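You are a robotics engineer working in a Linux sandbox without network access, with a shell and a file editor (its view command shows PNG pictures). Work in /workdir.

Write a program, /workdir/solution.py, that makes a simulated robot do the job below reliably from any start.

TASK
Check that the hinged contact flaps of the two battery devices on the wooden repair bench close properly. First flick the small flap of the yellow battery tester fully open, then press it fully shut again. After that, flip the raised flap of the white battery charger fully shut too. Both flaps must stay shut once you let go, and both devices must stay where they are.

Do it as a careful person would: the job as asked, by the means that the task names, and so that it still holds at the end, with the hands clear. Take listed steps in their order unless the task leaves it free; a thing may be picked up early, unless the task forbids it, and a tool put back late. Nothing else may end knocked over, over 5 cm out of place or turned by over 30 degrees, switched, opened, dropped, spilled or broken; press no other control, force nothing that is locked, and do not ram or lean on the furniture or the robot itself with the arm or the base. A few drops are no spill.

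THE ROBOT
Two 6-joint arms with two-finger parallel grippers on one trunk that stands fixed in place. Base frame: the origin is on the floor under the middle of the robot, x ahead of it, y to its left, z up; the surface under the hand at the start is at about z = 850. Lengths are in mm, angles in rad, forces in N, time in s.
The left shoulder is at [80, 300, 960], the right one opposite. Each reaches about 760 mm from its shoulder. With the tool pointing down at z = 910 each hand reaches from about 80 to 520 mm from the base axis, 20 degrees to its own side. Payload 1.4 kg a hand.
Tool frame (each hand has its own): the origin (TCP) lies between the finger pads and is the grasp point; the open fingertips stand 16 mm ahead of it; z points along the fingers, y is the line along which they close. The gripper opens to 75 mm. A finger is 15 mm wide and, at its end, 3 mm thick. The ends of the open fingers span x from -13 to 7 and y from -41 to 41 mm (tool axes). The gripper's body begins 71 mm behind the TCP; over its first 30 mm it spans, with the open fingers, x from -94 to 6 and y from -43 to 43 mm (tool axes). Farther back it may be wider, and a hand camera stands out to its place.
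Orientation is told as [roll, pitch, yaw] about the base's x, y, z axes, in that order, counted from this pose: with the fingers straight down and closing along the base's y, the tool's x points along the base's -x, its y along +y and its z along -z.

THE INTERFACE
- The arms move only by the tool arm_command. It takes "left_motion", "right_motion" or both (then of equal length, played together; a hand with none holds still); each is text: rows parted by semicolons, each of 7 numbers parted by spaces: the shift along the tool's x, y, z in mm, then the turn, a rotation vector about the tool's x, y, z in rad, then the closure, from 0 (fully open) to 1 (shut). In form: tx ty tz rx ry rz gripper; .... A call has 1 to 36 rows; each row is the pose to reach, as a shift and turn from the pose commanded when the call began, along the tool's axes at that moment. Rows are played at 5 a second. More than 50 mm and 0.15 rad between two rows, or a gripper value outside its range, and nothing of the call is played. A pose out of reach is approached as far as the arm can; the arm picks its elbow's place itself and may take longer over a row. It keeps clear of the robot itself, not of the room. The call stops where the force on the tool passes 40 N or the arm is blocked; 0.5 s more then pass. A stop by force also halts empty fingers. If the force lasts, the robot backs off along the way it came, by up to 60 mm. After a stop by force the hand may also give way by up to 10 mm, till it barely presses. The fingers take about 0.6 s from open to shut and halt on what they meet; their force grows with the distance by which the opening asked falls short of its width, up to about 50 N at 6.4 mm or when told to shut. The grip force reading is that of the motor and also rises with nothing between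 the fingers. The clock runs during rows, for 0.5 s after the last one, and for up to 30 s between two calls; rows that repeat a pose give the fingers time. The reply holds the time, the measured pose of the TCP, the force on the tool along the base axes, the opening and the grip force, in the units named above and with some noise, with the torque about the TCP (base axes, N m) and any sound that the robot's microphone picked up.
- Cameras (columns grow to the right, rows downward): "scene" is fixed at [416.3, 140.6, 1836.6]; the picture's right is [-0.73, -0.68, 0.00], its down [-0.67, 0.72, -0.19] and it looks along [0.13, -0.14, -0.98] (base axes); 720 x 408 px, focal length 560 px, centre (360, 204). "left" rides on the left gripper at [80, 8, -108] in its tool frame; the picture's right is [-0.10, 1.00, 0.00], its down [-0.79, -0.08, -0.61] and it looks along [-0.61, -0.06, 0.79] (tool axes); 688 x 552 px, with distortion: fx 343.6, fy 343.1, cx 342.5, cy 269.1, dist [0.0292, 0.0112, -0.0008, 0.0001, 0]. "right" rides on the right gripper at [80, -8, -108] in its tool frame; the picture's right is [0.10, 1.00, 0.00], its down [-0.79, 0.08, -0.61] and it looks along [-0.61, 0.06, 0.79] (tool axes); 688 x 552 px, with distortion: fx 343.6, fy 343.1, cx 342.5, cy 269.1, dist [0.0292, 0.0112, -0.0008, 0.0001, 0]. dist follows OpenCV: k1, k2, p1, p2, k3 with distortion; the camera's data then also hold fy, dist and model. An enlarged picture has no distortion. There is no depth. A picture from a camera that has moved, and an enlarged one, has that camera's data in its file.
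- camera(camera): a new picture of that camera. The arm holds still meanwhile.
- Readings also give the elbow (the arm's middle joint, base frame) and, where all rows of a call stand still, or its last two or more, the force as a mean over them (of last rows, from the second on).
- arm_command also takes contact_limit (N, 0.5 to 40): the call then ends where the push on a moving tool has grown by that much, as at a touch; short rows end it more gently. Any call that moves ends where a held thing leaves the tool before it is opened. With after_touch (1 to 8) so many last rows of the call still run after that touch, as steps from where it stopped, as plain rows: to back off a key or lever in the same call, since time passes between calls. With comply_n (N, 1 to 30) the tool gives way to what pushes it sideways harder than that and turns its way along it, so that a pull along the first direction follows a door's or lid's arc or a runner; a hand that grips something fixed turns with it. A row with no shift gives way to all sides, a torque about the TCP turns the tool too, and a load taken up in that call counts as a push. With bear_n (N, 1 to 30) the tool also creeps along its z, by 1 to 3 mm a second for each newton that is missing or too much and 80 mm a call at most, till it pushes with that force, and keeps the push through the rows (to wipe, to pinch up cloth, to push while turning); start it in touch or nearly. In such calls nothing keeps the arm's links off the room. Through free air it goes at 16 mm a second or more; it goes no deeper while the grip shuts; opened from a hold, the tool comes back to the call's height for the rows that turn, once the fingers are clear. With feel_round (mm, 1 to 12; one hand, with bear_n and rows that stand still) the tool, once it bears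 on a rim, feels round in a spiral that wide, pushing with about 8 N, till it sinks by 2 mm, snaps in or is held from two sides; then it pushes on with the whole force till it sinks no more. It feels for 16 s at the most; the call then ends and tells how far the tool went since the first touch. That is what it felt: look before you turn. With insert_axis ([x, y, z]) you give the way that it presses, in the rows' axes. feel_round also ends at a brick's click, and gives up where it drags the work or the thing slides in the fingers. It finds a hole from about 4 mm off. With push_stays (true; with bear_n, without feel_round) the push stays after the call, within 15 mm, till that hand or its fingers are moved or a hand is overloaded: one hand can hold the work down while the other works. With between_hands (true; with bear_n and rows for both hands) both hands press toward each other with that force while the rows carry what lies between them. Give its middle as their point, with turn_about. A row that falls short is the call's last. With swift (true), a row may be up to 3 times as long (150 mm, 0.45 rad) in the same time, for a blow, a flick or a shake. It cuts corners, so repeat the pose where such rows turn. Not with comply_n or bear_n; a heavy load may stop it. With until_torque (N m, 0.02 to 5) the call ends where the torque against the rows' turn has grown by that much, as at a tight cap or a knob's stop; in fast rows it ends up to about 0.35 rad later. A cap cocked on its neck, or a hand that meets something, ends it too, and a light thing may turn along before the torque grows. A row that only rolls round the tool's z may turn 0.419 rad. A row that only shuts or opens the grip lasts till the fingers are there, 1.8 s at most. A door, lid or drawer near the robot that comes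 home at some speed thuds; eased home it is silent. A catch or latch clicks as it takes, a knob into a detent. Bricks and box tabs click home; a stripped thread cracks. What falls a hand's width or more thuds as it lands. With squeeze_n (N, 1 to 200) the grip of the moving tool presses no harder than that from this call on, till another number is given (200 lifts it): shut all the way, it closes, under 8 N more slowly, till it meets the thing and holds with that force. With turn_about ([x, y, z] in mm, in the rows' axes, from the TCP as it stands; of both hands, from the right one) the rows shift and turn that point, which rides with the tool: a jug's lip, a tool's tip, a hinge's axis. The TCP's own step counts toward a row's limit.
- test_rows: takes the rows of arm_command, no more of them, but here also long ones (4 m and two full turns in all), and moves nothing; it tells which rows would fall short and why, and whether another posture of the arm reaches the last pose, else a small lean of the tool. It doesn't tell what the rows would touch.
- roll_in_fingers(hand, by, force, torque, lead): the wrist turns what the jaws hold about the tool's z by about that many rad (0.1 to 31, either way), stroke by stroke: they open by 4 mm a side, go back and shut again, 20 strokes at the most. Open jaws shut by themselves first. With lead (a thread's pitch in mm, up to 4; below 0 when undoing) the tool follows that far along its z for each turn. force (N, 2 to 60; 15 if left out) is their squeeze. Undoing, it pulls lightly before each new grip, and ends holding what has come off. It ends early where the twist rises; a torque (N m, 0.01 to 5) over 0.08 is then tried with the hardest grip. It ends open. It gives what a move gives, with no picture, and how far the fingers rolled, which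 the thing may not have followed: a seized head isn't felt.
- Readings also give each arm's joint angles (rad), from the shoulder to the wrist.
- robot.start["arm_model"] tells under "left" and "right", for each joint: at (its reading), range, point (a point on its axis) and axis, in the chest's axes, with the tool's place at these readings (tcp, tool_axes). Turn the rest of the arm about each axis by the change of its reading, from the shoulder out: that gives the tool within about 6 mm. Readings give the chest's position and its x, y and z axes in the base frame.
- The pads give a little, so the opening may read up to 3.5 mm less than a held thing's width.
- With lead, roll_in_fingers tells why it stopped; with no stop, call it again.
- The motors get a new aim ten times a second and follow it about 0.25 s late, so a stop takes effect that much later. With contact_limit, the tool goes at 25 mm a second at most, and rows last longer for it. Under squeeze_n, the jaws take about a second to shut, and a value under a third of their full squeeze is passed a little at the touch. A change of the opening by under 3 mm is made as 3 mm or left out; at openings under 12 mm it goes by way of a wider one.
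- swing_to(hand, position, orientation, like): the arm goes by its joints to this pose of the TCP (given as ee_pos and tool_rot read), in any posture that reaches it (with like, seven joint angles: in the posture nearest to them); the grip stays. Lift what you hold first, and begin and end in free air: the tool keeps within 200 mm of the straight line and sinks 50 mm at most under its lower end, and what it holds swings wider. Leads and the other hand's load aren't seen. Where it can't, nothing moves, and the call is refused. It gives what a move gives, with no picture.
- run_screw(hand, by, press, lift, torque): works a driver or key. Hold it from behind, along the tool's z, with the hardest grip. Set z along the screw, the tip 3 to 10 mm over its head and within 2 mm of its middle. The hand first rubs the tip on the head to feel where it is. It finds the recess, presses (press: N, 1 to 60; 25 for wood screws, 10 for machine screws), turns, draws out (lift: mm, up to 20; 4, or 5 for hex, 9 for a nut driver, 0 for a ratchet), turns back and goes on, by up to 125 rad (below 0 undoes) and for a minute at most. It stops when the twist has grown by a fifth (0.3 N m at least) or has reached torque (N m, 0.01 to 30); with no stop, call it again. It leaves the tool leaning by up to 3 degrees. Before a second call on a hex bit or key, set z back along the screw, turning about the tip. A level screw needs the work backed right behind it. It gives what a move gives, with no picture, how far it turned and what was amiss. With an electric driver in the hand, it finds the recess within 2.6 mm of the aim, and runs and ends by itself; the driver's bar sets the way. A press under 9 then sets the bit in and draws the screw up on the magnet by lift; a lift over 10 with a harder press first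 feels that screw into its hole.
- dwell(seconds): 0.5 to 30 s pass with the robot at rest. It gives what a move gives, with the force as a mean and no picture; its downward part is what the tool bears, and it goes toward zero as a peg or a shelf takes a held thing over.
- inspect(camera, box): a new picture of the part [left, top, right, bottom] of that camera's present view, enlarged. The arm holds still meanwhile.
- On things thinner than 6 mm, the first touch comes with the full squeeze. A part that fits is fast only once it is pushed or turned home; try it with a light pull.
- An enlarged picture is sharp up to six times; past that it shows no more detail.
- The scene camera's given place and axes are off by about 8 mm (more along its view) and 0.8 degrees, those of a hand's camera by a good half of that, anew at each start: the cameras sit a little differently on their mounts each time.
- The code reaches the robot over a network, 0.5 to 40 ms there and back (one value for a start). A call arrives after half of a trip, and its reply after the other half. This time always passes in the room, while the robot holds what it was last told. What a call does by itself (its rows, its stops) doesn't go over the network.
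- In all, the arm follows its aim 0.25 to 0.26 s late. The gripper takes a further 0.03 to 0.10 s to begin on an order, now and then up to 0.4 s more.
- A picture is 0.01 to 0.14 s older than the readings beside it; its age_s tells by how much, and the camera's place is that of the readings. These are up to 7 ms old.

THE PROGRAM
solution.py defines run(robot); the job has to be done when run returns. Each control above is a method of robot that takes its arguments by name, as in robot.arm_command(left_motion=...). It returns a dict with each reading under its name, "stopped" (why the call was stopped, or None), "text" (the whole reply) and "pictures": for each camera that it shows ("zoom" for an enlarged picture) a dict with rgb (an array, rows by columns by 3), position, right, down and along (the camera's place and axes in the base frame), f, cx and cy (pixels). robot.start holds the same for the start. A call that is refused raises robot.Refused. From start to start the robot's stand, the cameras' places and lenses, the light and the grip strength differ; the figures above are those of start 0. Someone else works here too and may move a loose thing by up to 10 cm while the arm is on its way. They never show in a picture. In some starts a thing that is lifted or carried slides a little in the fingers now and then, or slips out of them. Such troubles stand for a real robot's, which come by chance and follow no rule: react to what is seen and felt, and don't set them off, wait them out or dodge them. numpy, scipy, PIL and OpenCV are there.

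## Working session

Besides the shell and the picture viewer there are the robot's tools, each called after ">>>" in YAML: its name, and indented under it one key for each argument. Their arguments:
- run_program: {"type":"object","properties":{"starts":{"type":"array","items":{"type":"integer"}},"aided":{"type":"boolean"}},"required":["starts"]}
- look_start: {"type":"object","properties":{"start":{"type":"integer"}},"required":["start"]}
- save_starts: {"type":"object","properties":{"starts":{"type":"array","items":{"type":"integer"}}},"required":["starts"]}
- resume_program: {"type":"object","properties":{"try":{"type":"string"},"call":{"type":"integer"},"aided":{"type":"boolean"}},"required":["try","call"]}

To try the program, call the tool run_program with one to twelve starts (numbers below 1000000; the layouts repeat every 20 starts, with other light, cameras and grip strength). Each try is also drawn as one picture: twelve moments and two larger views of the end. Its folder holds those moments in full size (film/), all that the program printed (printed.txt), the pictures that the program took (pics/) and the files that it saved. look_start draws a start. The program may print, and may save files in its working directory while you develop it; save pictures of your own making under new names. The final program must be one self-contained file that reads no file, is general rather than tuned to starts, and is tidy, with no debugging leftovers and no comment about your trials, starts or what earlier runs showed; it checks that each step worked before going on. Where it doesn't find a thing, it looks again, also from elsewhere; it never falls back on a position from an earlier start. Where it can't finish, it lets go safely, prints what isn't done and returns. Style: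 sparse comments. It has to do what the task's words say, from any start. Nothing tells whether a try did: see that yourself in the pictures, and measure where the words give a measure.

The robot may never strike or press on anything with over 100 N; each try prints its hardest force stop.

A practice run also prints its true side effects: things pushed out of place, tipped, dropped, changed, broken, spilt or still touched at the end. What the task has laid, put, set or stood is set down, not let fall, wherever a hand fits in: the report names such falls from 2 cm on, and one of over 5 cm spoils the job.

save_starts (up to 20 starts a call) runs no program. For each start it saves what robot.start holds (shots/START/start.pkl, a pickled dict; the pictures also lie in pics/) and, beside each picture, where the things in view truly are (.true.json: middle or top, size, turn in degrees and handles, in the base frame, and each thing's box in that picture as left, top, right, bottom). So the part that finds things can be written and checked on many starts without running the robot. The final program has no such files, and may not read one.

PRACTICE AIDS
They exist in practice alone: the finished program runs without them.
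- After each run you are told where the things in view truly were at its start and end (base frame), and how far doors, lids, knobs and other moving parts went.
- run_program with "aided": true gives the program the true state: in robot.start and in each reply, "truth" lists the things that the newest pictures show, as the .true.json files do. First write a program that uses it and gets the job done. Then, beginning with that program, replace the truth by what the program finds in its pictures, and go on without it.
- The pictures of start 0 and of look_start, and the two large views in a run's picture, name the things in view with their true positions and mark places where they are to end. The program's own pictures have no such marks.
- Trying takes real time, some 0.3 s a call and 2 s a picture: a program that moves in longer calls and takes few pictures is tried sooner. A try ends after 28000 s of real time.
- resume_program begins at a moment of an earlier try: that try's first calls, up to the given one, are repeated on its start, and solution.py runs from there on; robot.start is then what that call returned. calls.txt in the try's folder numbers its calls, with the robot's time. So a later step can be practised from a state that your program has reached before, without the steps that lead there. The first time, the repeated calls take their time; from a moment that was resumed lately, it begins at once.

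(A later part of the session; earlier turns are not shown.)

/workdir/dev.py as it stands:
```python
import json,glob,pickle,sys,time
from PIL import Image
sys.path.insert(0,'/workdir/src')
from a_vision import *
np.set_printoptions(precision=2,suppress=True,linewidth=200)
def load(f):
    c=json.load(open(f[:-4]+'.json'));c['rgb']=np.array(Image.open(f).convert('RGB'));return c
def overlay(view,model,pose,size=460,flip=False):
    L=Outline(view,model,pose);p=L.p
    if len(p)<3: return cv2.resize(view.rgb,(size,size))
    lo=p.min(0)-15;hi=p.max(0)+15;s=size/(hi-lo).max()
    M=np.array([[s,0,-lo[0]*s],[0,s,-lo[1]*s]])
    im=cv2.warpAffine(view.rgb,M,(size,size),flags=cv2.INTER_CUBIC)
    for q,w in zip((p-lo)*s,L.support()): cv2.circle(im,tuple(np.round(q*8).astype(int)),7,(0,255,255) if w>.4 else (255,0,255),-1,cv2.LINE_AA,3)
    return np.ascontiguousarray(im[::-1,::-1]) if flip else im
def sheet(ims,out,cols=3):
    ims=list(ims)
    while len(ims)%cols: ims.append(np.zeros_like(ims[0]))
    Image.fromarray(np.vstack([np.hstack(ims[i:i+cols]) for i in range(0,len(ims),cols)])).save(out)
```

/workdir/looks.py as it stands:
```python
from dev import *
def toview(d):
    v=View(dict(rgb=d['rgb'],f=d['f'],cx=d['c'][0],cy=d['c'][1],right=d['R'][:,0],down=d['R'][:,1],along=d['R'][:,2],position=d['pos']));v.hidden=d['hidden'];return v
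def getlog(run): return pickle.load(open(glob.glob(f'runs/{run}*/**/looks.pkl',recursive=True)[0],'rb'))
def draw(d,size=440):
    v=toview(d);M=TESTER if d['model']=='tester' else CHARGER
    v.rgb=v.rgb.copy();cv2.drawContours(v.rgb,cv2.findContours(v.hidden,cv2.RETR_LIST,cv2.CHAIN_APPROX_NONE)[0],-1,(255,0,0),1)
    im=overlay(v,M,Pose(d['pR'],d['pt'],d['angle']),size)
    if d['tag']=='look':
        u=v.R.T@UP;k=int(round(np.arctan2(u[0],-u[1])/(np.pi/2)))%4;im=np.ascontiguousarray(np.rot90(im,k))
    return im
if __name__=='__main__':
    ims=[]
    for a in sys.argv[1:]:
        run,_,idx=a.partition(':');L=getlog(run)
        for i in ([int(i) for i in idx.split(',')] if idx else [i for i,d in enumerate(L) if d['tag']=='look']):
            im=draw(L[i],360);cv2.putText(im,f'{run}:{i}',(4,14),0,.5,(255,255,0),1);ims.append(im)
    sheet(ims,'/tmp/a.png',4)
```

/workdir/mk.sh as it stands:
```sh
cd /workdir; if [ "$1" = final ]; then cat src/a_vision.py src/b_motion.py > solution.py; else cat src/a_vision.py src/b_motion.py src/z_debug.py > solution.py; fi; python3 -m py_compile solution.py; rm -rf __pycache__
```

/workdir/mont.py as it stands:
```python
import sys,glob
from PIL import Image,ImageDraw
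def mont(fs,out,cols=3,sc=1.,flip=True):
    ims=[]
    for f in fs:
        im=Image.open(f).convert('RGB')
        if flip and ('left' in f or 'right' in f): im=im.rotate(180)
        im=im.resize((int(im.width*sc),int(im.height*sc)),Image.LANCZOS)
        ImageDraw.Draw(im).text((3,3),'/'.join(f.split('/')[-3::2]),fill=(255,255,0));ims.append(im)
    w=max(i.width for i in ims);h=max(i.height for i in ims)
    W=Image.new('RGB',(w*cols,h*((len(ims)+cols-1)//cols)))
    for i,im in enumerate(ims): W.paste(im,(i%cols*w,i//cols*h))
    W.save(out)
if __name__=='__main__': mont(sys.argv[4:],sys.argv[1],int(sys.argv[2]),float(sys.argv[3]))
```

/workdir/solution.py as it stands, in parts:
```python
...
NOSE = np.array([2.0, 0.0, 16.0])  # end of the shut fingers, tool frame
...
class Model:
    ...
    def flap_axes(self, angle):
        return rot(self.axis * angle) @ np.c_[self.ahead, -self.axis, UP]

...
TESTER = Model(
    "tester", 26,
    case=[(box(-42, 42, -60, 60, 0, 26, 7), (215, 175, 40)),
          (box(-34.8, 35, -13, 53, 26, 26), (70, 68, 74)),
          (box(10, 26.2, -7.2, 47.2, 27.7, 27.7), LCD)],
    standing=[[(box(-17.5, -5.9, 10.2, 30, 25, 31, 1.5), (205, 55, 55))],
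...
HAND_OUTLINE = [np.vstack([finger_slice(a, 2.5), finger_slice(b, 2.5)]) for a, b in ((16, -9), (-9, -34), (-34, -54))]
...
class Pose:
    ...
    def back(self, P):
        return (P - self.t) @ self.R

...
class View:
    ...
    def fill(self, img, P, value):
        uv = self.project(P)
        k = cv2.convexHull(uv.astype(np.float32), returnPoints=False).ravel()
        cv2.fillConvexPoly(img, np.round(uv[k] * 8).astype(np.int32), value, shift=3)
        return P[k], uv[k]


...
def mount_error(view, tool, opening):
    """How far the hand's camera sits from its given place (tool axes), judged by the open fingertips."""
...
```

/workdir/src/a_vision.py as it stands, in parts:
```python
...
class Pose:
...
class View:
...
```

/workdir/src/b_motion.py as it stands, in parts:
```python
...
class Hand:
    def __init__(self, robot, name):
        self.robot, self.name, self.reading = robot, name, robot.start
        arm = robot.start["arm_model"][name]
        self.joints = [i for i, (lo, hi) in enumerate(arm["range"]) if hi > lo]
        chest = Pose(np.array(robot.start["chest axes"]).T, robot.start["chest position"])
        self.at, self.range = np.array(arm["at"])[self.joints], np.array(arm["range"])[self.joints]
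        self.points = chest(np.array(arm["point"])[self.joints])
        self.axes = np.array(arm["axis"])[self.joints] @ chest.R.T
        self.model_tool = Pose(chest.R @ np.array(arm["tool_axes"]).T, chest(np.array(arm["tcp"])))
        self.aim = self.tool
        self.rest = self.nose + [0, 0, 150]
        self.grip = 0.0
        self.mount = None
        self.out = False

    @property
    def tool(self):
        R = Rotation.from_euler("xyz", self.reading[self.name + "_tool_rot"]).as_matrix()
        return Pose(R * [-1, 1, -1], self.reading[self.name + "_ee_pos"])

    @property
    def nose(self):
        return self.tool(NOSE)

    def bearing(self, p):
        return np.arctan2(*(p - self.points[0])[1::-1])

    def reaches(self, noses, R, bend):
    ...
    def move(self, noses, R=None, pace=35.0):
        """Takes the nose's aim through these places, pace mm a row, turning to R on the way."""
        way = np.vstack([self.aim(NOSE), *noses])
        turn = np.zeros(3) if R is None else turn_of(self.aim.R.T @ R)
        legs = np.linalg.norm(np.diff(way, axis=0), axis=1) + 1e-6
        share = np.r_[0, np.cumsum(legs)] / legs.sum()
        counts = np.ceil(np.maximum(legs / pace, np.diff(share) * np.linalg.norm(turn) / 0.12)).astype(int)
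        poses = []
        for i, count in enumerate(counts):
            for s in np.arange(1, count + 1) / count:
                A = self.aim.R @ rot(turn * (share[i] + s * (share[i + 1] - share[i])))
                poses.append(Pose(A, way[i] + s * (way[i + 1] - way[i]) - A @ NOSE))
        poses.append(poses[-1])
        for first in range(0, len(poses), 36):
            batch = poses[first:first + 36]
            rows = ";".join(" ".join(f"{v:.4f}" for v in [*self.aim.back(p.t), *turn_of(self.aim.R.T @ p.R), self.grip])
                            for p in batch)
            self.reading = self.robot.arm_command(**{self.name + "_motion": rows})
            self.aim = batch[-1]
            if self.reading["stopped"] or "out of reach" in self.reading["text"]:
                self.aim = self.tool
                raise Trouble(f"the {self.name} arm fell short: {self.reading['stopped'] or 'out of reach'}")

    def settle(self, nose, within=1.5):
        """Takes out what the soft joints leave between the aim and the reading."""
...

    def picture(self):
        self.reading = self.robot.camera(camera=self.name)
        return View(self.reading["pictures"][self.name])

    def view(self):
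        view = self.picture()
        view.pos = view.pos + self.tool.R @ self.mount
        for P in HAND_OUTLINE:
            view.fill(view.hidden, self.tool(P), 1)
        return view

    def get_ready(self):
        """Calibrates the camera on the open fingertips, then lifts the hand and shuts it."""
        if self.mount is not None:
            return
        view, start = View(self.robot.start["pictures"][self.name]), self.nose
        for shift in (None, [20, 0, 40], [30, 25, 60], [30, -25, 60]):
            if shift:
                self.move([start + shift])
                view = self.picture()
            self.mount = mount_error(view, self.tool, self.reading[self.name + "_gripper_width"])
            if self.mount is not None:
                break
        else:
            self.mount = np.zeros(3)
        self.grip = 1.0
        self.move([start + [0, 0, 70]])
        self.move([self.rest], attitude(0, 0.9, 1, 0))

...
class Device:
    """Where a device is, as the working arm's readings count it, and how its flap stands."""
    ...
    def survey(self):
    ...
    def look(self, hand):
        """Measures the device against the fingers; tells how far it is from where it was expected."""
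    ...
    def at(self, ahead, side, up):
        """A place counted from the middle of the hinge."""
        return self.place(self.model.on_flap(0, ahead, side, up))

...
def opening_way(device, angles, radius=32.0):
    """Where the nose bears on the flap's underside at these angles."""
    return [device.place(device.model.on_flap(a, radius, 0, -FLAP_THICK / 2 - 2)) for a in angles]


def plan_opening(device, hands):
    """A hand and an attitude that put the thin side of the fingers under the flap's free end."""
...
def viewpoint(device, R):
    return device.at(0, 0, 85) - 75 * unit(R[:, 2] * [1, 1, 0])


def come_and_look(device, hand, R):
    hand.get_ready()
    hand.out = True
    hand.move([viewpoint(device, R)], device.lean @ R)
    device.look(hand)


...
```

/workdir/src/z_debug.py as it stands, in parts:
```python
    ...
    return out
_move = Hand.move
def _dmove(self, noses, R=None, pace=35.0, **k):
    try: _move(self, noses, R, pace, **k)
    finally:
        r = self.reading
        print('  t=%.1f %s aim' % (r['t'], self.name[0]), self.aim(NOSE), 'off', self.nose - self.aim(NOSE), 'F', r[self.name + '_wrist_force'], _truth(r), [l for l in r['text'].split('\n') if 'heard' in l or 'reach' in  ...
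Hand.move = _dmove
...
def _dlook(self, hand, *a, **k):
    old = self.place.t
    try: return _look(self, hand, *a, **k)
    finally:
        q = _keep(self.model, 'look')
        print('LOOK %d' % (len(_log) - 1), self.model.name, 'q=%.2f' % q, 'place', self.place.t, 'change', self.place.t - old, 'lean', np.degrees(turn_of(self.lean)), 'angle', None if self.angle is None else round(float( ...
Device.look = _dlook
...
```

```bash
cd /workdir; python3 - <<'E'
s=open('src/b_motion.py').read()
s=s.replace('''        self.robot, self.name, self.reading = robot, name, robot.start
''','''        self.robot, self.name = robot, name
        self.read(robot.start)
''')
s=s.replace('''    @property
    def tool(self):
        R = Rotation.from_euler("xyz", self.reading[self.name + "_tool_rot"]).as_matrix()
        return Pose(R * [-1, 1, -1], self.reading[self.name + "_ee_pos"])
''','''    def read(self, reading):
        R = Rotation.from_euler("xyz", reading[self.name + "_tool_rot"]).as_matrix()
        self.reading, self.tool = reading, Pose(R * [-1, 1, -1], reading[self.name + "_ee_pos"])
''')
s=s.replace('''self.reading = self.robot.arm_command(**{self.name + "_motion": rows})''','''self.read(self.robot.arm_command(**{self.name + "_motion": rows}))''')
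s=s.replace('''        self.reading = self.robot.camera(camera=self.name)
        return View(self.reading["pictures"][self.name])
''','''        view = View(self.robot.camera(camera=self.name)["pictures"][self.name])
        self.tool = Pose(view.R @ self.from_camera.R, view.pos + view.R @ self.from_camera.t)
        return view
''')
s=s.replace('''        self.aim = self.tool
        self.rest''','''        view = View(robot.start["pictures"][name])
        self.from_camera = Pose(view.R.T @ self.tool.R, (self.tool.t - view.pos) @ view.R)
        self.aim = self.tool
        self.rest''')
open('src/b_motion.py','w').write(s)
s=open('src/z_debug.py').read()
s=s.replace("    old = self.place.t\n","    old = self.place.t; n0 = hand.nose\n").replace("'change', self.place.t - old,","'change', self.place.t - old, 'creep', hand.nose - n0,")
open('src/z_debug.py','w').write(s)
E
sh mk.sh
```

```text
(no output)
```

>>> run_program:
  starts: [0]
  aided: true

```text
start 0: the program crashed; ended at 37 s after 28 calls; force stops 0; side effects: none; picture: runs/006_start0/film.png
truly, at the start (base frame, mm): battery tester contact flap middle [632.0, 164.0, 930.0], turned to -3.0 degrees (shut 0.0, open 115.0); charger contact flap middle [609.0, -71.0, 946.0], turned to 115.0 degrees (shut 0.0, open 115.0); battery charger plug middle [532.0, -180.0, 871.0], turned 89.0 degrees; battery tester test button middle [598.0, 220.0, 878.0], slid to -0.0 (shut 0.0, open 3.0); battery tester middle [611.0, 200.0, 889.0], turned -90.0 degrees; battery charger cord middle [619.0, -148.0, 862.0]; amplifier valve middle [695.0, 305.0, 893.0], turned -90.0 degrees; hand tools drawer middle [537.0, -68.0, 731.0], slid to 0.0 (shut 0.0, open 300.0); pickup winder reset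 button middle [718.0, -320.0, 904.0], slid to -0.0 (shut 0.0, open 3.0); red test lead middle [699.0, 445.0, 853.0]; charger charge button middle [565.0, 8.0, 875.0], slid to -0.0 (shut 0.0, open 3.0); components drawer middle [537.0, 575.0, 731.0], slid to 0.0 (shut 0.0, open 300.0); battery charger middle [610.0, -10.0, 888.0], turned 180.0 degrees; amplifier valve middle [780.0, 305.0, 893.0], turned -90.0 degrees; winder faceplate middle [775.0, -205.0, 941.0], turned to 0.0 degrees (shut 0.0, open 360.0); pickup bobbin middle [696.0, -45.0, 858.0], turned -94.0 degrees
truly, at the end (base frame, mm): battery tester contact flap middle [663.0, 164.0, 949.0], turned to 115.0 degrees (shut 0.0, open 115.0); charger contact flap middle [609.0, -71.0, 946.0], turned to 115.0 degrees (shut 0.0, open 115.0); battery tester test button middle [599.0, 219.0, 878.0], slid to -0.0 (shut 0.0, open 3.0); battery tester middle [612.0, 199.0, 889.0], turned -89.0 degrees; battery charger plug middle [532.0, -180.0, 871.0], turned 89.0 degrees; amplifier valve middle [780.0, 305.0, 893.0], turned -90.0 degrees; rechargeable battery middle [895.0, 185.0, 875.0], turned 90.0 degrees; rechargeable battery middle [895.0, 230.0, 875.0], turned 90.0 degrees; charger charge button middle [565.0, 8.0, 875.0], slid to -0.0 (shut 0.0, open 3.0); battery charger middle [610.0, -10.0, 888.0], turned 180.0 degrees; rechargeable battery middle [895.0, 275.0, 875.0], turned 90.0 degrees; pickup bobbin middle [696.0, -45.0, 858.0], turned -94.0 degrees; battery charger cord middle [619.0, -148.0, 862.0]; pickup bobbin middle [745.0, -45.0, 858.0], turned -89.0 degrees; red test lead second plug middle [798.0, 395.0, 858.0], turned 0.0 degrees; pickup bobbin middle [795.0, -45.0, 858.0], turned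 -83.0 degrees
truly, parts that move: battery tester contact flap turns from 0 (shut) to 115 (open) degrees: -3 at the start, -3 to 115 on the way, 115 at the end; charger contact flap turns from 0 (shut) to 115 (open) degrees: 115 at the start, 115 to 115 on the way, 115 at the end; battery tester test button slides from 0 (shut) to 3 (open) mm: -0 at the start, -0 to -0 on the way, -0 at the end; hand tools drawer slides from 0 (shut) to 300 (open) mm: 0 at the start, 0 to 0 on the way, 0 at the end; pickup winder reset button slides from 0 (shut) to 3 (open) mm: -0 at the start, -0 to -0 on the way, -0 at the end; charger charge button slides from 0 (shut) to 3 (open) mm: -0 at the start, -0 to -0 on the way, -0 at the end; components drawer slides from 0 (shut) to 300 (open) mm: 0 at the start, 0 to 0 on the way, 0 at the end; winder faceplate turns from 0 (shut) to 360 (open) degrees: 0 at the start, 0 to 0 on the way, 0 at the end
.7 964.2] off [-1.7 -1.   5.6] F [-4.9, -0.5, 0.7]  test=115.0 char=115.0 t[612, 199, 889]/-89/0 c[610, -10, 888]/180/1 [] 
  t=26.7 l aim [662.4 165.9 963.5] off [-2.1 -0.9  6.4] F [-4.9, -0.7, 1.2]  test=115.0 char=115.0 t[612, 199, 889]/-89/0 c[610, -10, 888]/180/1 [] 
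  t=27.6 l aim [662.8 165.9 962.8] off [-1.9 -1.3  6.8] F [-5.3, -0.2, 0.8]  test=115.0 char=115.0 t[612, 199, 889]/-89/0 c[610, -10, 888]/180/1 [] 
  t=29.8 l aim [ 580.6  190.8 1023.1] off [ 3.5 -1.5 -2. ] F [6.6, -0.9, -1.2]  test=115.0 char=115.0 t[612, 199, 889]/-89/0 c[610, -10, 888]/180/1 [] 
LOOK 3 tester q=0.97 place [610.1 202.1 857.4] change [1.5 0.8 0. ] creep [-0.6  1.2 -0.1] lean [-2.7 -1.   1.8] angle 117.8  test=115.0 char=115.0 t[612, 199, 889]/-89/0 c[610, -10, 888]/180/1
PLAN plan_shutting left heading -40 dip 15
  t=33.0 l aim [ 595.1  214.1 1023.2] off [-1.6 -1.6  1.6] F [0.9, -0.2, 0.5]  test=115.0 char=115.0 t[612, 199, 889]/-89/0 c[610, -10, 888]/180/1 [] 
LOOK 4 tester q=0.97 place [609.1 201.2 856.6] change [-1.1 -0.8 -0.8] creep [-0.4  0.9 -0.3] lean [-1.9  0.5  1. ] angle 115.6  test=115.0 char=115.0 t[612, 199, 889]/-89/0 c[610, -10, 888]/180/1
  t=35.5 l aim [ 702.4  167.2 1002.4] off [-1.5  2.1  6.9] F [3.8, -0.2, 1.9]  test=115.0 char=115.0 t[612, 199, 889]/-89/0 c[610, -10, 888]/180/1 [] 
  t=36.6 l aim [703.4 165.8 997.6] off [-2.   2.8  6.7] F [-3.7, 0.6, 0.7]  test=115.0 char=115.0 t[612, 199, 889]/-89/0 c[610, -10, 888]/180/1 [] 
LOOK 5 tester q=0.25 place [609.1 201.2 856.6] change [0. 0. 0.] creep [-0.3  0.9 -0.5] lean [-1.9  0.5  1. ] angle 115.6  test=115.0 char=115.0 t[612, 199, 889]/-89/0 c[610, -10, 888]/180/1
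Traceback (most recent call last):
  File "solution.py", line 702, in run
    try: _run(robot)
         ~~~~^^^^^^^
  File "solution.py", line 644, in run
    shut_flap(tester, [left, right]).withdraw()
    ~~~~~~~~~^^^^^^^^^^^^^^^^^^^^^^^
  File "solution.py", line 627, in shut_flap
    device.look(hand)
    ~~~~~~~~~~~^^^^^^
  File "solution.py", line 681, in _dlook
    try: return _look(self, hand, *a, **k)
                ~~~~~^^^^^^^^^^^^^^^^^^^^^
  File "solution.py", line 518, in look
    raise Trouble(f"the hand's camera does not see the {self.model.name}")
<run_path>.Trouble: the hand's camera does not see the tester
```

```bash
cd /workdir; head -32 runs/006_start0/printed.txt | sed 's/ char=.* t\[/ t[/; s/ c\[.*//'; python3 mont.py /tmp/b.png 3 .6 $(ls runs/006_start0/pics/*_left.png | tail -n +2); python3 looks.py 006
```

```text
SURVEY 0 tester q=0.90 (array([615.8, 195.1, 850. ]), -0.1) -2.2
PLAN plan_opening left heading -20 dip 25
  t=3.4 l aim [396.2 300.6 939.6] off [-1.3 -0.5 -5.2] F [-2.2, -0.3, -2.3]  test=-3.0 t[611, 200, 889]/-90/0
  t=5.3 l aim [ 396.2  300.6 1019.6] off [ 0.2 -0.4 -0.7] F [2.2, -1.1, 2.2]  test=-3.0 t[611, 200, 889]/-90/0
  t=8.4 l aim [ 587.7  184.6 1015.8] off [-1.6  1.6  3.5] F [0.5, 1.0, 1.2]  test=-3.0 t[611, 200, 889]/-90/0
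LOOK 1 tester q=0.90 place [608.2 200.3 856.3] change [-7.6  5.3  6.3] creep [-0.6  1.2 -0.6] lean [-2.7 -1.   0.8] angle -2.0  test=-3.0 t[611, 200, 889]/-90/0
  t=11.1 l aim [582.5 164.2 915.1] off [0.8 1.5 4.8] F [-0.3, 0.9, 3.4]  test=-3.0 t[611, 200, 889]/-90/0
  t=12.2 l aim [582.  163.2 911.7] off [1.4 1.9 5.4] F [-0.7, 1.4, 2.4]  test=-3.0 t[611, 200, 889]/-90/0
LOOK 2 tester q=0.91 place [608.7 201.3 857.3] change [0.5 1.  1.1] creep [-0.8  1.2 -0.4] lean [-3.  -0.9  0.6] angle -2.9  test=-3.0 t[611, 200, 889]/-90/0
  t=14.5 l aim [619.3 161.9 911.2] off [-0.8 -0.1  4.6] F [-4.0, 0.2, 1.7]  test=-3.0 t[611, 200, 889]/-90/0
  t=15.5 l aim [620.4 164.2 911.4] off [-0.9 -0.5  4.1] F [-2.8, -0.7, -0.3]  test=-3.0 t[611, 200, 889]/-90/0
  t=17.6 l aim [653.5 165.5 966.3] off [-1.1 -1.2  7.4] F [-4.2, 0.0, 0.8]  test=115.0 t[612, 200, 889]/-89/0
  t=18.6 l aim [653.6 166.  964. ] off [-0.4 -1.1  4.8] F [-4.7, -0.4, 0.2]  test=115.0 t[612, 200, 889]/-89/0
  t=19.5 l aim [653.2 166.  965.1] off [ 0.1 -0.8  3.9] F [-2.1, -0.9, 1.1]  test=115.0 t[612, 200, 889]/-89/0
  t=20.4 l aim [652.7 165.9 966. ] off [ 0.5 -0.8  2.9] F [-1.3, -0.2, 0.4]  test=115.0 t[612, 200, 889]/-89/0
  t=21.4 l aim [652.3 165.8 967. ] off [ 0.7 -0.6  1.6] F [-1.7, 0.1, -0.9]  test=115.0 t[612, 200, 889]/-89/0
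  t=22.3 l aim [652.  165.7 968.3] off [ 0.7 -0.6 -0.5] F [-2.0, 0.2, -0.2]  test=115.0 t[612, 200, 889]/-89/0
  t=23.7 l aim [660.2 165.6 969.3] off [-0.9 -0.8  5.7] F [-5.7, 0.6, -0.3]  test=115.0 t[612, 200, 889]/-89/0
  t=24.8 l aim [661.3 165.7 965. ] off [-1.4 -0.8  4.9] F [-3.9, -0.1, 1.8]  test=115.0 t[612, 200, 889]/-89/0
  t=25.8 l aim [662.  165.7 964.2] off [-1.7 -1.   5.6] F [-4.9, -0.5, 0.7]  test=115.0 t[612, 199, 889]/-89/0
  t=26.7 l aim [662.4 165.9 963.5] off [-2.1 -0.9  6.4] F [-4.9, -0.7, 1.2]  test=115.0 t[612, 199, 889]/-89/0
  t=27.6 l aim [662.8 165.9 962.8] off [-1.9 -1.3  6.8] F [-5.3, -0.2, 0.8]  test=115.0 t[612, 199, 889]/-89/0
  t=29.8 l aim [ 580.6  190.8 1023.1] off [ 3.5 -1.5 -2. ] F [6.6, -0.9, -1.2]  test=115.0 t[612, 199, 889]/-89/0
LOOK 3 tester q=0.97 place [610.1 202.1 857.4] change [1.5 0.8 0. ] creep [-0.6  1.2 -0.1] lean [-2.7 -1.   1.8] angle 117.8  test=115.0 t[612, 199, 889]/-89/0
PLAN plan_shutting left heading -40 dip 15
  t=33.0 l aim [ 595.1  214.1 1023.2] off [-1.6 -1.6  1.6] F [0.9, -0.2, 0.5]  test=115.0 t[612, 199, 889]/-89/0
LOOK 4 tester q=0.97 place [609.1 201.2 856.6] change [-1.1 -0.8 -0.8] creep [-0.4  0.9 -0.3] lean [-1.9  0.5  1. ] angle 115.6  test=115.0 t[612, 199, 889]/-89/0
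  t=35.5 l aim [ 702.4  167.2 1002.4] off [-1.5  2.1  6.9] F [3.8, -0.2, 1.9]  test=115.0 t[612, 199, 889]/-89/0
  t=36.6 l aim [703.4 165.8 997.6] off [-2.   2.8  6.7] F [-3.7, 0.6, 0.7]  test=115.0 t[612, 199, 889]/-89/0
LOOK 5 tester q=0.25 place [609.1 201.2 856.6] change [0. 0. 0.] creep [-0.3  0.9 -0.5] lean [-1.9  0.5  1. ] angle 115.6  test=115.0 t[612, 199, 889]/-89/0
Traceback (most recent call last):
```

View /tmp/b.png

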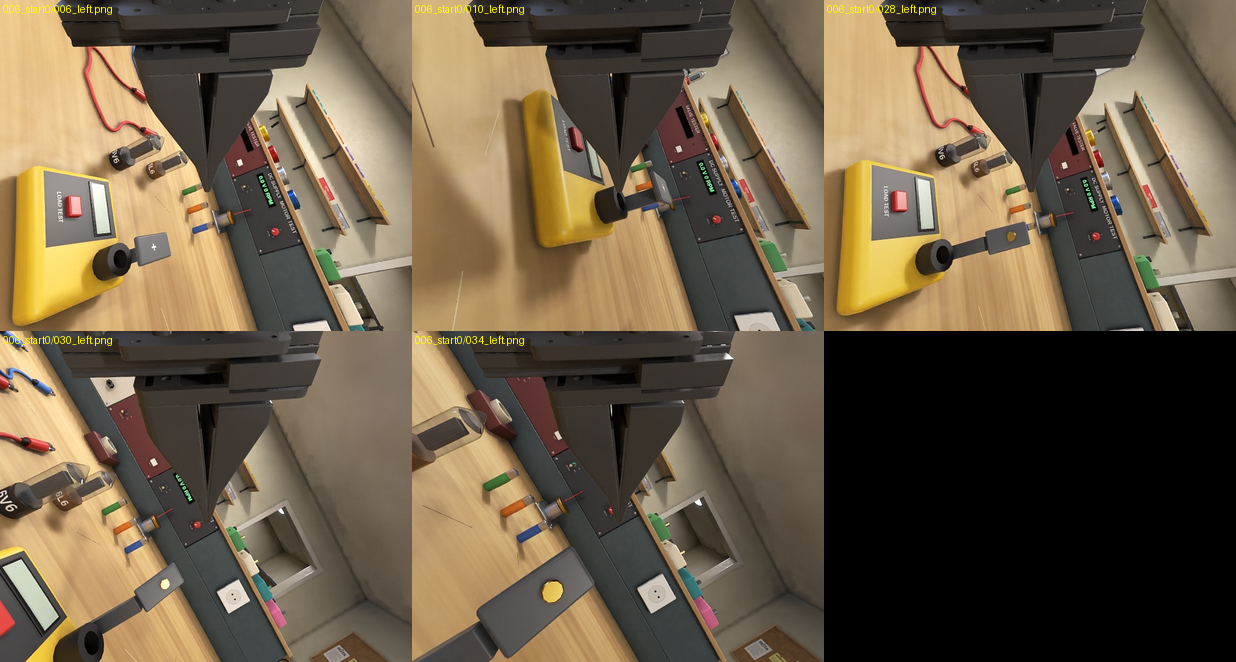

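View /tmp/a.png

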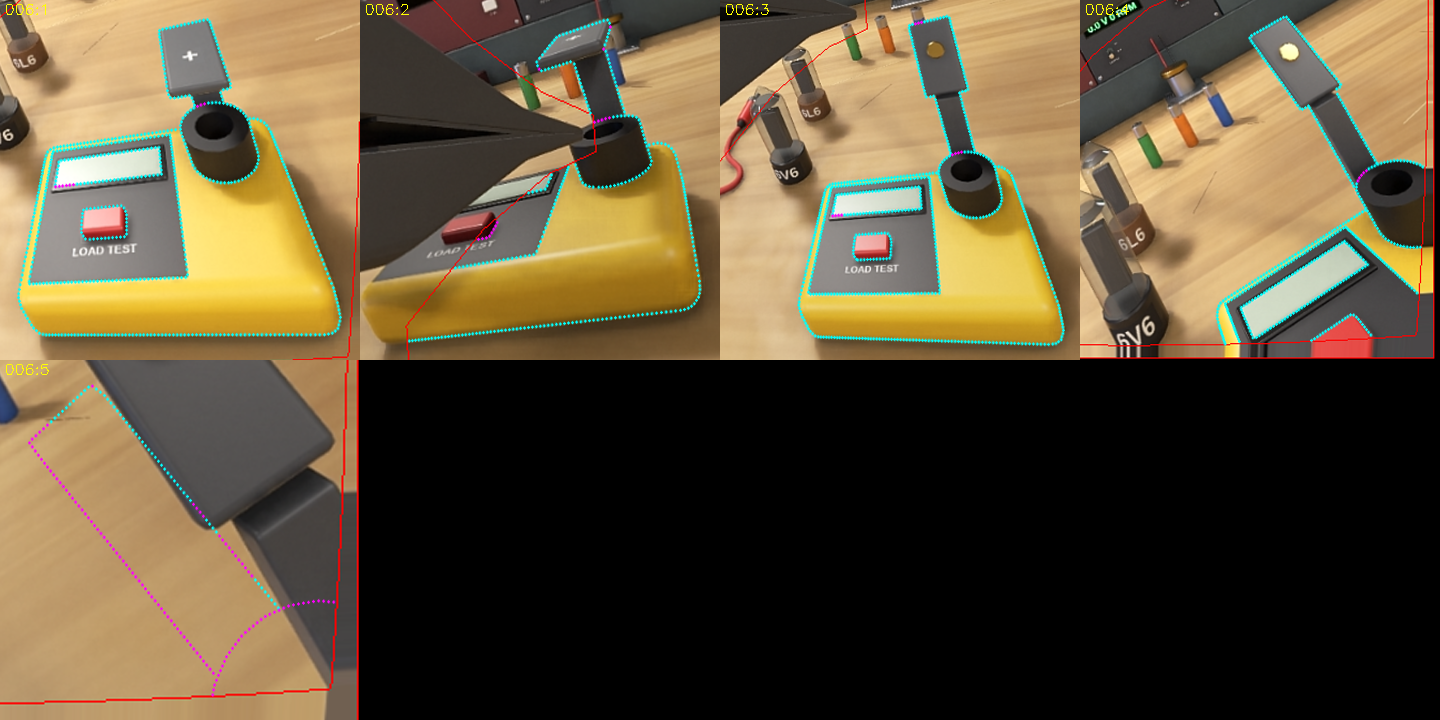

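```bash
cd /workdir; python3 - <<'E'
s=open('src/b_motion.py').read()
a=s.index('    def picture(self):');b=s.index('    def get_ready')
s=s[:a]+'''    def picture(self):
        return View(self.robot.camera(camera=self.name)["pictures"][self.name])

    def view(self):
        view = self.picture()
        view.R, view.pos = self.tool.R @ self.camera.R, self.tool(self.camera.t)
        for P in HAND_OUTLINE:
            view.fill(view.hidden, self.tool(P), 1)
        return view

'''+s[b:]
s=s.replace('''        view = View(robot.start["pictures"][name])
        self.from_camera = Pose(view.R.T @ self.tool.R, (self.tool.t - view.pos) @ view.R)
''','')
s=s.replace("        self.mount = None\n","        self.camera = None\n").replace("if self.mount is not None:\n            return","if self.camera is not None:\n            return")
s=s.replace('''            self.mount = mount_error(view, self.tool, self.reading[self.name + "_gripper_width"])
            if self.mount is not None:
                break
        else:
            self.mount = np.zeros(3)
''','''            error = mount_error(view, self.tool, self.reading[self.name + "_gripper_width"])
            if error is not None:
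                break
        self.camera = Pose(self.tool.R.T @ view.R, self.tool.back(view.pos) + (0 if error is None else error))
''')
open('src/b_motion.py','w').write(s)
s=open('src/z_debug.py').read()
s=s.replace(" 'creep', hand.nose - n0,","")
s=s.replace("self.aim(NOSE), 'off'","self.aim(NOSE), 'rel', _rel(self), 'off'")
s=s.replace("_move = Hand.move\n","""_dev = []
def _rel(h):
    if not _dev: return ''
    d = _dev[-1]
    return (d.place.back(h.nose) - d.model.pivot) @ d.model.flap_axes(0)
_move = Hand.move
""").replace("    old = self.place.t;","    _dev.append(self); old = self.place.t;")
open('src/z_debug.py','w').write(s)
E
sh mk.sh; cat >> solution.py <<'E'
def run(robot):
    left, right = Hand(robot, "left"), Hand(robot, "right")
    device = Device(robot, TESTER)
    device.survey()
    hand, R = plan_opening(device, [left])
    come_and_look(device, hand, R)
    ready = lambda: device.at(68, 0, -22)
    hand.move([device.at(80, 0, 30), ready()], device.lean @ R, pace=20)
    hand.settle(ready(), 3)
    device.look(hand)
    off=hand.aim(NOSE)-hand.nose
    for u in (50,44,39,35,31): hand.move([device.at(u,0,-22)+off])
    for a in range(-24,112,6): hand.move([opening_way(device,[np.radians(a)])[0]+off])
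    hand.move([device.at(25, 0, 45), viewpoint(device, R)], pace=20)
    device.look(hand)
E
```

```text
(no output)
```

>>> run_program:
  starts: [0]
  aided: true

```text
start 0: the program ran to its end; ended at 41 s after 38 calls; force stops 0; side effects: none; picture: runs/007_start0/film.png
truly, at the start (base frame, mm): battery tester contact flap middle [632.0, 164.0, 930.0], turned to -3.0 degrees (shut 0.0, open 115.0); charger contact flap middle [609.0, -71.0, 946.0], turned to 115.0 degrees (shut 0.0, open 115.0); battery charger plug middle [532.0, -180.0, 871.0], turned 89.0 degrees; battery tester test button middle [598.0, 220.0, 878.0], slid to -0.0 (shut 0.0, open 3.0); battery tester middle [611.0, 200.0, 889.0], turned -90.0 degrees; battery charger cord middle [619.0, -148.0, 862.0]; amplifier valve middle [695.0, 305.0, 893.0], turned -90.0 degrees; hand tools drawer middle [537.0, -68.0, 731.0], slid to 0.0 (shut 0.0, open 300.0); pickup winder reset button middle [718.0, -320.0, 904.0], slid to -0.0 (shut 0.0, open 3.0); red test lead middle [699.0, 445.0, 853.0]; charger charge button middle [565.0, 8.0, 875.0], slid to -0.0 (shut 0.0, open 3.0); components drawer middle [537.0, 575.0, 731.0], slid to 0.0 (shut 0.0, open 300.0); battery charger middle [610.0, -10.0, 888.0], turned 180.0 degrees; amplifier valve middle [780.0, 305.0, 893.0], turned -90.0 degrees; winder faceplate middle [775.0, -205.0, 941.0], turned to 0.0 degrees (shut 0.0, open 360.0); pickup bobbin middle [696.0, -45.0, 858.0], turned -94.0 degrees
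truly, at the end (base frame, mm): battery tester contact flap middle [661.0, 164.0, 949.0], turned to 115.0 degrees (shut 0.0, open 115.0); charger contact flap middle [609.0, -71.0, 946.0], turned to 115.0 degrees (shut 0.0, open 115.0); battery tester test button middle [598.0, 220.0, 878.0], slid to -0.0 (shut 0.0, open 3.0); battery tester middle [611.0, 200.0, 889.0], turned -90.0 degrees; battery charger plug middle [532.0, -180.0, 871.0], turned 89.0 degrees; amplifier valve middle [695.0, 305.0, 893.0], turned -90.0 degrees; charger charge button middle [565.0, 8.0, 875.0], slid to -0.0 (shut 0.0, open 3.0); battery charger middle [610.0, -10.0, 888.0], turned 180.0 degrees; battery charger cord middle [619.0, -148.0, 862.0]; amplifier valve middle [780.0, 305.0, 893.0], turned -90.0 degrees; hand tools drawer middle [537.0, -68.0, 731.0], slid to 0.0 (shut 0.0, open 300.0); pickup bobbin middle [696.0, -45.0, 858.0], turned -94.0 degrees; pickup winder reset button middle [718.0, -320.0, 904.0], slid to -0.0 (shut 0.0, open 3.0); red test lead middle [699.0, 445.0, 853.0]; pickup bobbin middle [745.0, -45.0, 858.0], turned -89.0 degrees; red test lead second plug middle [798.0, 395.0, 858.0], turned 0.0 degrees
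truly, parts that move: battery tester contact flap turns from 0 (shut) to 115 (open) degrees: -3 at the start, -3 to 115 on the way, 115 at the end; charger contact flap turns from 0 (shut) to 115 (open) degrees: 115 at the start, 115 to 115 on the way, 115 at the end; battery tester test button slides from 0 (shut) to 3 (open) mm: -0 at the start, -0 to -0 on the way, -0 at the end; hand tools drawer slides from 0 (shut) to 300 (open) mm: 0 at the start, 0 to 0 on the way, 0 at the end; pickup winder reset button slides from 0 (shut) to 3 (open) mm: -0 at the start, -0 to -0 on the way, -0 at the end; charger charge button slides from 0 (shut) to 3 (open) mm: -0 at the start, -0 to -0 on the way, -0 at the end; components drawer slides from 0 (shut) to 300 (open) mm: 0 at the start, 0 to 0 on the way, 0 at the end; winder faceplate turns from 0 (shut) to 360 (open) degrees: 0 at the start, 0 to 0 on the way, 0 at the end
ff [ -2.1  -0.  -12.4] F [0.0, 0.0, -2.7]  test=16.1 char=115.0 t[611, 200, 889]/-90/0 c[610, -10, 888]/180/1 [] 
  t=28.4 l aim [623.7 162.2 952.4] rel [29.4  1.6  2.2] off [ -1.4  -0.  -11.6] F [1.0, -1.1, -2.7]  test=22.7 char=115.0 t[611, 200, 889]/-90/0 c[610, -10, 888]/180/1 [] 
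  t=29.3 l aim [625.8 162.2 955.1] rel [27.7  1.5  5.2] off [ -1.8   0.1 -11.2] F [-0.8, 0.1, -2.1]  test=27.1 char=115.0 t[611, 200, 889]/-90/0 c[610, -10, 888]/180/1 [] 
  t=30.3 l aim [628.1 162.2 957.5] rel [24.4  1.8 10.1] off [-0.9 -0.2 -8.8] F [-1.6, -0.8, -2.0]  test=38.3 char=115.0 t[611, 200, 889]/-90/0 c[610, -10, 888]/180/1 [] 
  t=31.2 l aim [630.7 162.2 959.7] rel [21.8  2.1 14.5] off [-0.9 -0.5 -6.6] F [-0.7, -0.1, -1.8]  test=51.2 char=115.0 t[611, 200, 889]/-90/0 c[610, -10, 888]/180/1 [] 
  t=32.1 l aim [633.5 162.2 961.6] rel [19.5  2.  18.2] off [-1.3 -0.4 -4.8] F [-2.4, 0.2, -0.8]  test=61.7 char=115.0 t[611, 200, 889]/-90/0 c[610, -10, 888]/180/1 [] 
  t=33.1 l aim [636.5 162.2 963.2] rel [16.   2.4 24.3] off [-0.8 -0.8 -0.3] F [-7.5, 0.7, 0.7]  test=74.9 char=115.0 t[611, 200, 889]/-90/0 c[610, -10, 888]/180/1 [] 
  t=34.0 l aim [639.6 162.2 964.4] rel [12.9  2.7 29. ] off [-0.9 -1.1  3.2] F [-4.9, -0.2, 1.0]  test=79.0 char=115.0 t[611, 200, 889]/-90/0 c[610, -10, 888]/180/1 [] 
  t=35.0 l aim [642.8 162.2 965.4] rel [ 9.9  2.7 30.1] off [-1.1 -1.1  3.3] F [-4.8, -0.9, 0.4]  test=84.6 char=115.0 t[611, 200, 889]/-90/0 c[610, -10, 888]/180/1 [] 
  t=35.9 l aim [646.1 162.2 966. ] rel [ 6.4  2.5 31.2] off [-0.9 -0.9  3.9] F [-4.8, -0.2, -0.3]  test=91.6 char=115.0 t[611, 200, 889]/-90/0 c[610, -10, 888]/180/1 [] 
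  t=36.9 l aim [649.5 162.1 966.2] rel [ 3.4  2.8 32.1] off [-1.3 -1.2  4.5] F [-4.1, -0.4, 0.6]  test=108.6 char=115.0 t[611, 200, 889]/-90/0 c[610, -10, 888]/180/1 [] 
  t=37.8 l aim [652.9 162.1 966.1] rel [-0.1  2.7 31.3] off [-1.2 -1.1  3.8] F [-5.3, -0.8, -0.3]  test=115.0 char=115.0 t[611, 200, 889]/-90/0 c[610, -10, 888]/180/1 [] 
  t=38.8 l aim [656.2 162.1 965.6] rel [-3.6  2.5 31. ] off [-1. -1.  4.] F [-6.7, 0.3, 0.1]  test=115.0 char=115.0 t[611, 200, 889]/-90/0 c[610, -10, 888]/180/1 [] 
  t=40.7 l aim [ 581.2  189.6 1023.6] rel [ 66.2 -24.5  84.8] off [ 4.3 -1.2 -0.2] F [4.1, -0.8, -0.3]  test=115.0 char=115.0 t[611, 200, 889]/-90/0 c[610, -10, 888]/180/1 [] 
LOOK 3 tester q=0.97 place [609.3 202.  857.4] change [ 0.   2.  -0.4] lean [-2.8 -1.1  1. ] angle 117.8  test=115.0 char=115.0 t[611, 200, 889]/-90/0 c[610, -10, 888]/180/1
```

```bash
cd /workdir; cat runs/007_start0/printed.txt | sed 's/ char=[^ ]*//; s/ c\[[^ ]* [^ ]* [^ ]*//; s/ l aim [^]]*\]//' | tail -n +7
```

```text
  t=10.8 rel [ 67.4  -1.3 -18.5] off [0.6 1.3 3.5] F [-1.1, 0.9, 2.7]  test=-3.0 t[611, 200, 889]/-90/0 [] 
  t=11.7 rel [ 67.   -0.7 -19.8] off [1.5 1.6 4.7] F [0.0, 1.0, 1.4]  test=-3.0 t[611, 200, 889]/-90/0 [] 
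LOOK 2 tester q=0.91 place [609.3 200.  857.8] change [-0.   1.1  0.7] lean [-3.1 -1.   0.5] angle -2.8  test=-3.0 t[611, 200, 889]/-90/0
  t=13.3 rel [ 52.    1.2 -22.6] off [-0.5  0.4  4. ] F [-4.3, 0.4, 1.1]  test=-3.0 t[611, 200, 889]/-90/0 [] 
  t=14.2 rel [ 45.9   0.7 -21.7] off [-0.4  0.9  4.9] F [-4.2, 0.4, 0.1]  test=-3.0 t[611, 200, 889]/-90/0 [] 
  t=15.2 rel [ 41.3   0.8 -22.8] off [-0.8  0.8  3.8] F [-5.0, -0.8, 1.5]  test=-3.0 t[611, 200, 889]/-90/0 [] 
  t=16.1 rel [ 37.2   1.  -22.4] off [-0.7  0.6  4.2] F [-4.7, -0.2, 1.1]  test=-3.0 t[611, 200, 889]/-90/0 [] 
  t=17.0 rel [ 32.9   1.7 -22. ] off [-0.4 -0.1  4.7] F [-3.4, 0.6, 0.4]  test=-3.0 t[611, 200, 889]/-90/0 [] 
  t=18.0 rel [ 30.2   1.7 -19.8] off [-1.1 -0.1  1.5] F [-3.9, 0.0, 0.4]  test=-3.0 t[611, 200, 889]/-90/0 [] 
  t=18.9 rel [ 30.6   1.5 -20.5] off [ 0.1  0.1 -2.2] F [-2.8, -0.1, 0.0]  test=-3.0 t[611, 200, 889]/-90/0 [] 
  t=19.9 rel [ 31.2   1.4 -21.6] off [ 0.8  0.2 -6.4] F [2.7, -0.3, -1.7]  test=-3.0 t[611, 200, 889]/-90/0 [] 
  t=20.8 rel [ 32.    1.9 -20. ] off [ 0.9 -0.3 -8. ] F [1.6, -0.9, -1.8]  test=-3.0 t[611, 200, 889]/-90/0 [] 
  t=21.8 rel [ 32.5   1.7 -15.3] off [ 1.  -0.1 -6.7] F [2.4, -0.5, -2.8]  test=-2.5 t[611, 200, 889]/-90/0 [] 
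  t=22.7 rel [ 33.5   1.4 -13.3] off [ 0.2  0.2 -8. ] F [2.0, -0.8, -2.5]  test=-0.3 t[611, 200, 889]/-90/0 ['heard: thud'] 
  t=23.7 rel [ 34.4   1.4 -11.7] off [-0.7  0.2 -9.8] F [0.2, -1.2, -1.8]  test=1.0 t[611, 200, 889]/-90/0 [] 
  t=24.6 rel [35.   1.6 -9.8] off [ -1.8  -0.  -11.2] F [0.2, 0.0, -2.8]  test=3.1 t[611, 200, 889]/-90/0 [] 
  t=25.6 rel [34.9  1.3 -8.3] off [ -2.6   0.3 -13. ] F [0.0, -0.5, -2.4]  test=5.0 t[611, 200, 889]/-90/0 [] 
  t=26.5 rel [33.6  1.5 -5.2] off [ -2.4   0.1 -13. ] F [-0.3, 0.3, -3.0]  test=10.1 t[611, 200, 889]/-90/0 [] 
  t=27.4 rel [31.8  1.6 -1.4] off [ -2.1  -0.  -12.4] F [0.0, 0.0, -2.7]  test=16.1 t[611, 200, 889]/-90/0 [] 
  t=28.4 rel [29.4  1.6  2.2] off [ -1.4  -0.  -11.6] F [1.0, -1.1, -2.7]  test=22.7 t[611, 200, 889]/-90/0 [] 
  t=29.3 rel [27.7  1.5  5.2] off [ -1.8   0.1 -11.2] F [-0.8, 0.1, -2.1]  test=27.1 t[611, 200, 889]/-90/0 [] 
  t=30.3 rel [24.4  1.8 10.1] off [-0.9 -0.2 -8.8] F [-1.6, -0.8, -2.0]  test=38.3 t[611, 200, 889]/-90/0 [] 
  t=31.2 rel [21.8  2.1 14.5] off [-0.9 -0.5 -6.6] F [-0.7, -0.1, -1.8]  test=51.2 t[611, 200, 889]/-90/0 [] 
  t=32.1 rel [19.5  2.  18.2] off [-1.3 -0.4 -4.8] F [-2.4, 0.2, -0.8]  test=61.7 t[611, 200, 889]/-90/0 [] 
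  t=33.1 rel [16.   2.4 24.3] off [-0.8 -0.8 -0.3] F [-7.5, 0.7, 0.7]  test=74.9 t[611, 200, 889]/-90/0 [] 
  t=34.0 rel [12.9  2.7 29. ] off [-0.9 -1.1  3.2] F [-4.9, -0.2, 1.0]  test=79.0 t[611, 200, 889]/-90/0 [] 
  t=35.0 rel [ 9.9  2.7 30.1] off [-1.1 -1.1  3.3] F [-4.8, -0.9, 0.4]  test=84.6 t[611, 200, 889]/-90/0 [] 
  t=35.9 rel [ 6.4  2.5 31.2] off [-0.9 -0.9  3.9] F [-4.8, -0.2, -0.3]  test=91.6 t[611, 200, 889]/-90/0 [] 
  t=36.9 rel [ 3.4  2.8 32.1] off [-1.3 -1.2  4.5] F [-4.1, -0.4, 0.6]  test=108.6 t[611, 200, 889]/-90/0 [] 
  t=37.8 rel [-0.1  2.7 31.3] off [-1.2 -1.1  3.8] F [-5.3, -0.8, -0.3]  test=115.0 t[611, 200, 889]/-90/0 [] 
  t=38.8 rel [-3.6  2.5 31. ] off [-1. -1.  4.] F [-6.7, 0.3, 0.1]  test=115.0 t[611, 200, 889]/-90/0 [] 
  t=40.7 rel [ 66.2 -24.5  84.8] off [ 4.3 -1.2 -0.2] F [4.1, -0.8, -0.3]  test=115.0 t[611, 200, 889]/-90/0 [] 
LOOK 3 tester q=0.97 place [609.3 202.  857.4] change [ 0.   2.  -0.4] lean [-2.8 -1.1  1. ] angle 117.8  test=115.0 t[611, 200, 889]/-90/0
```

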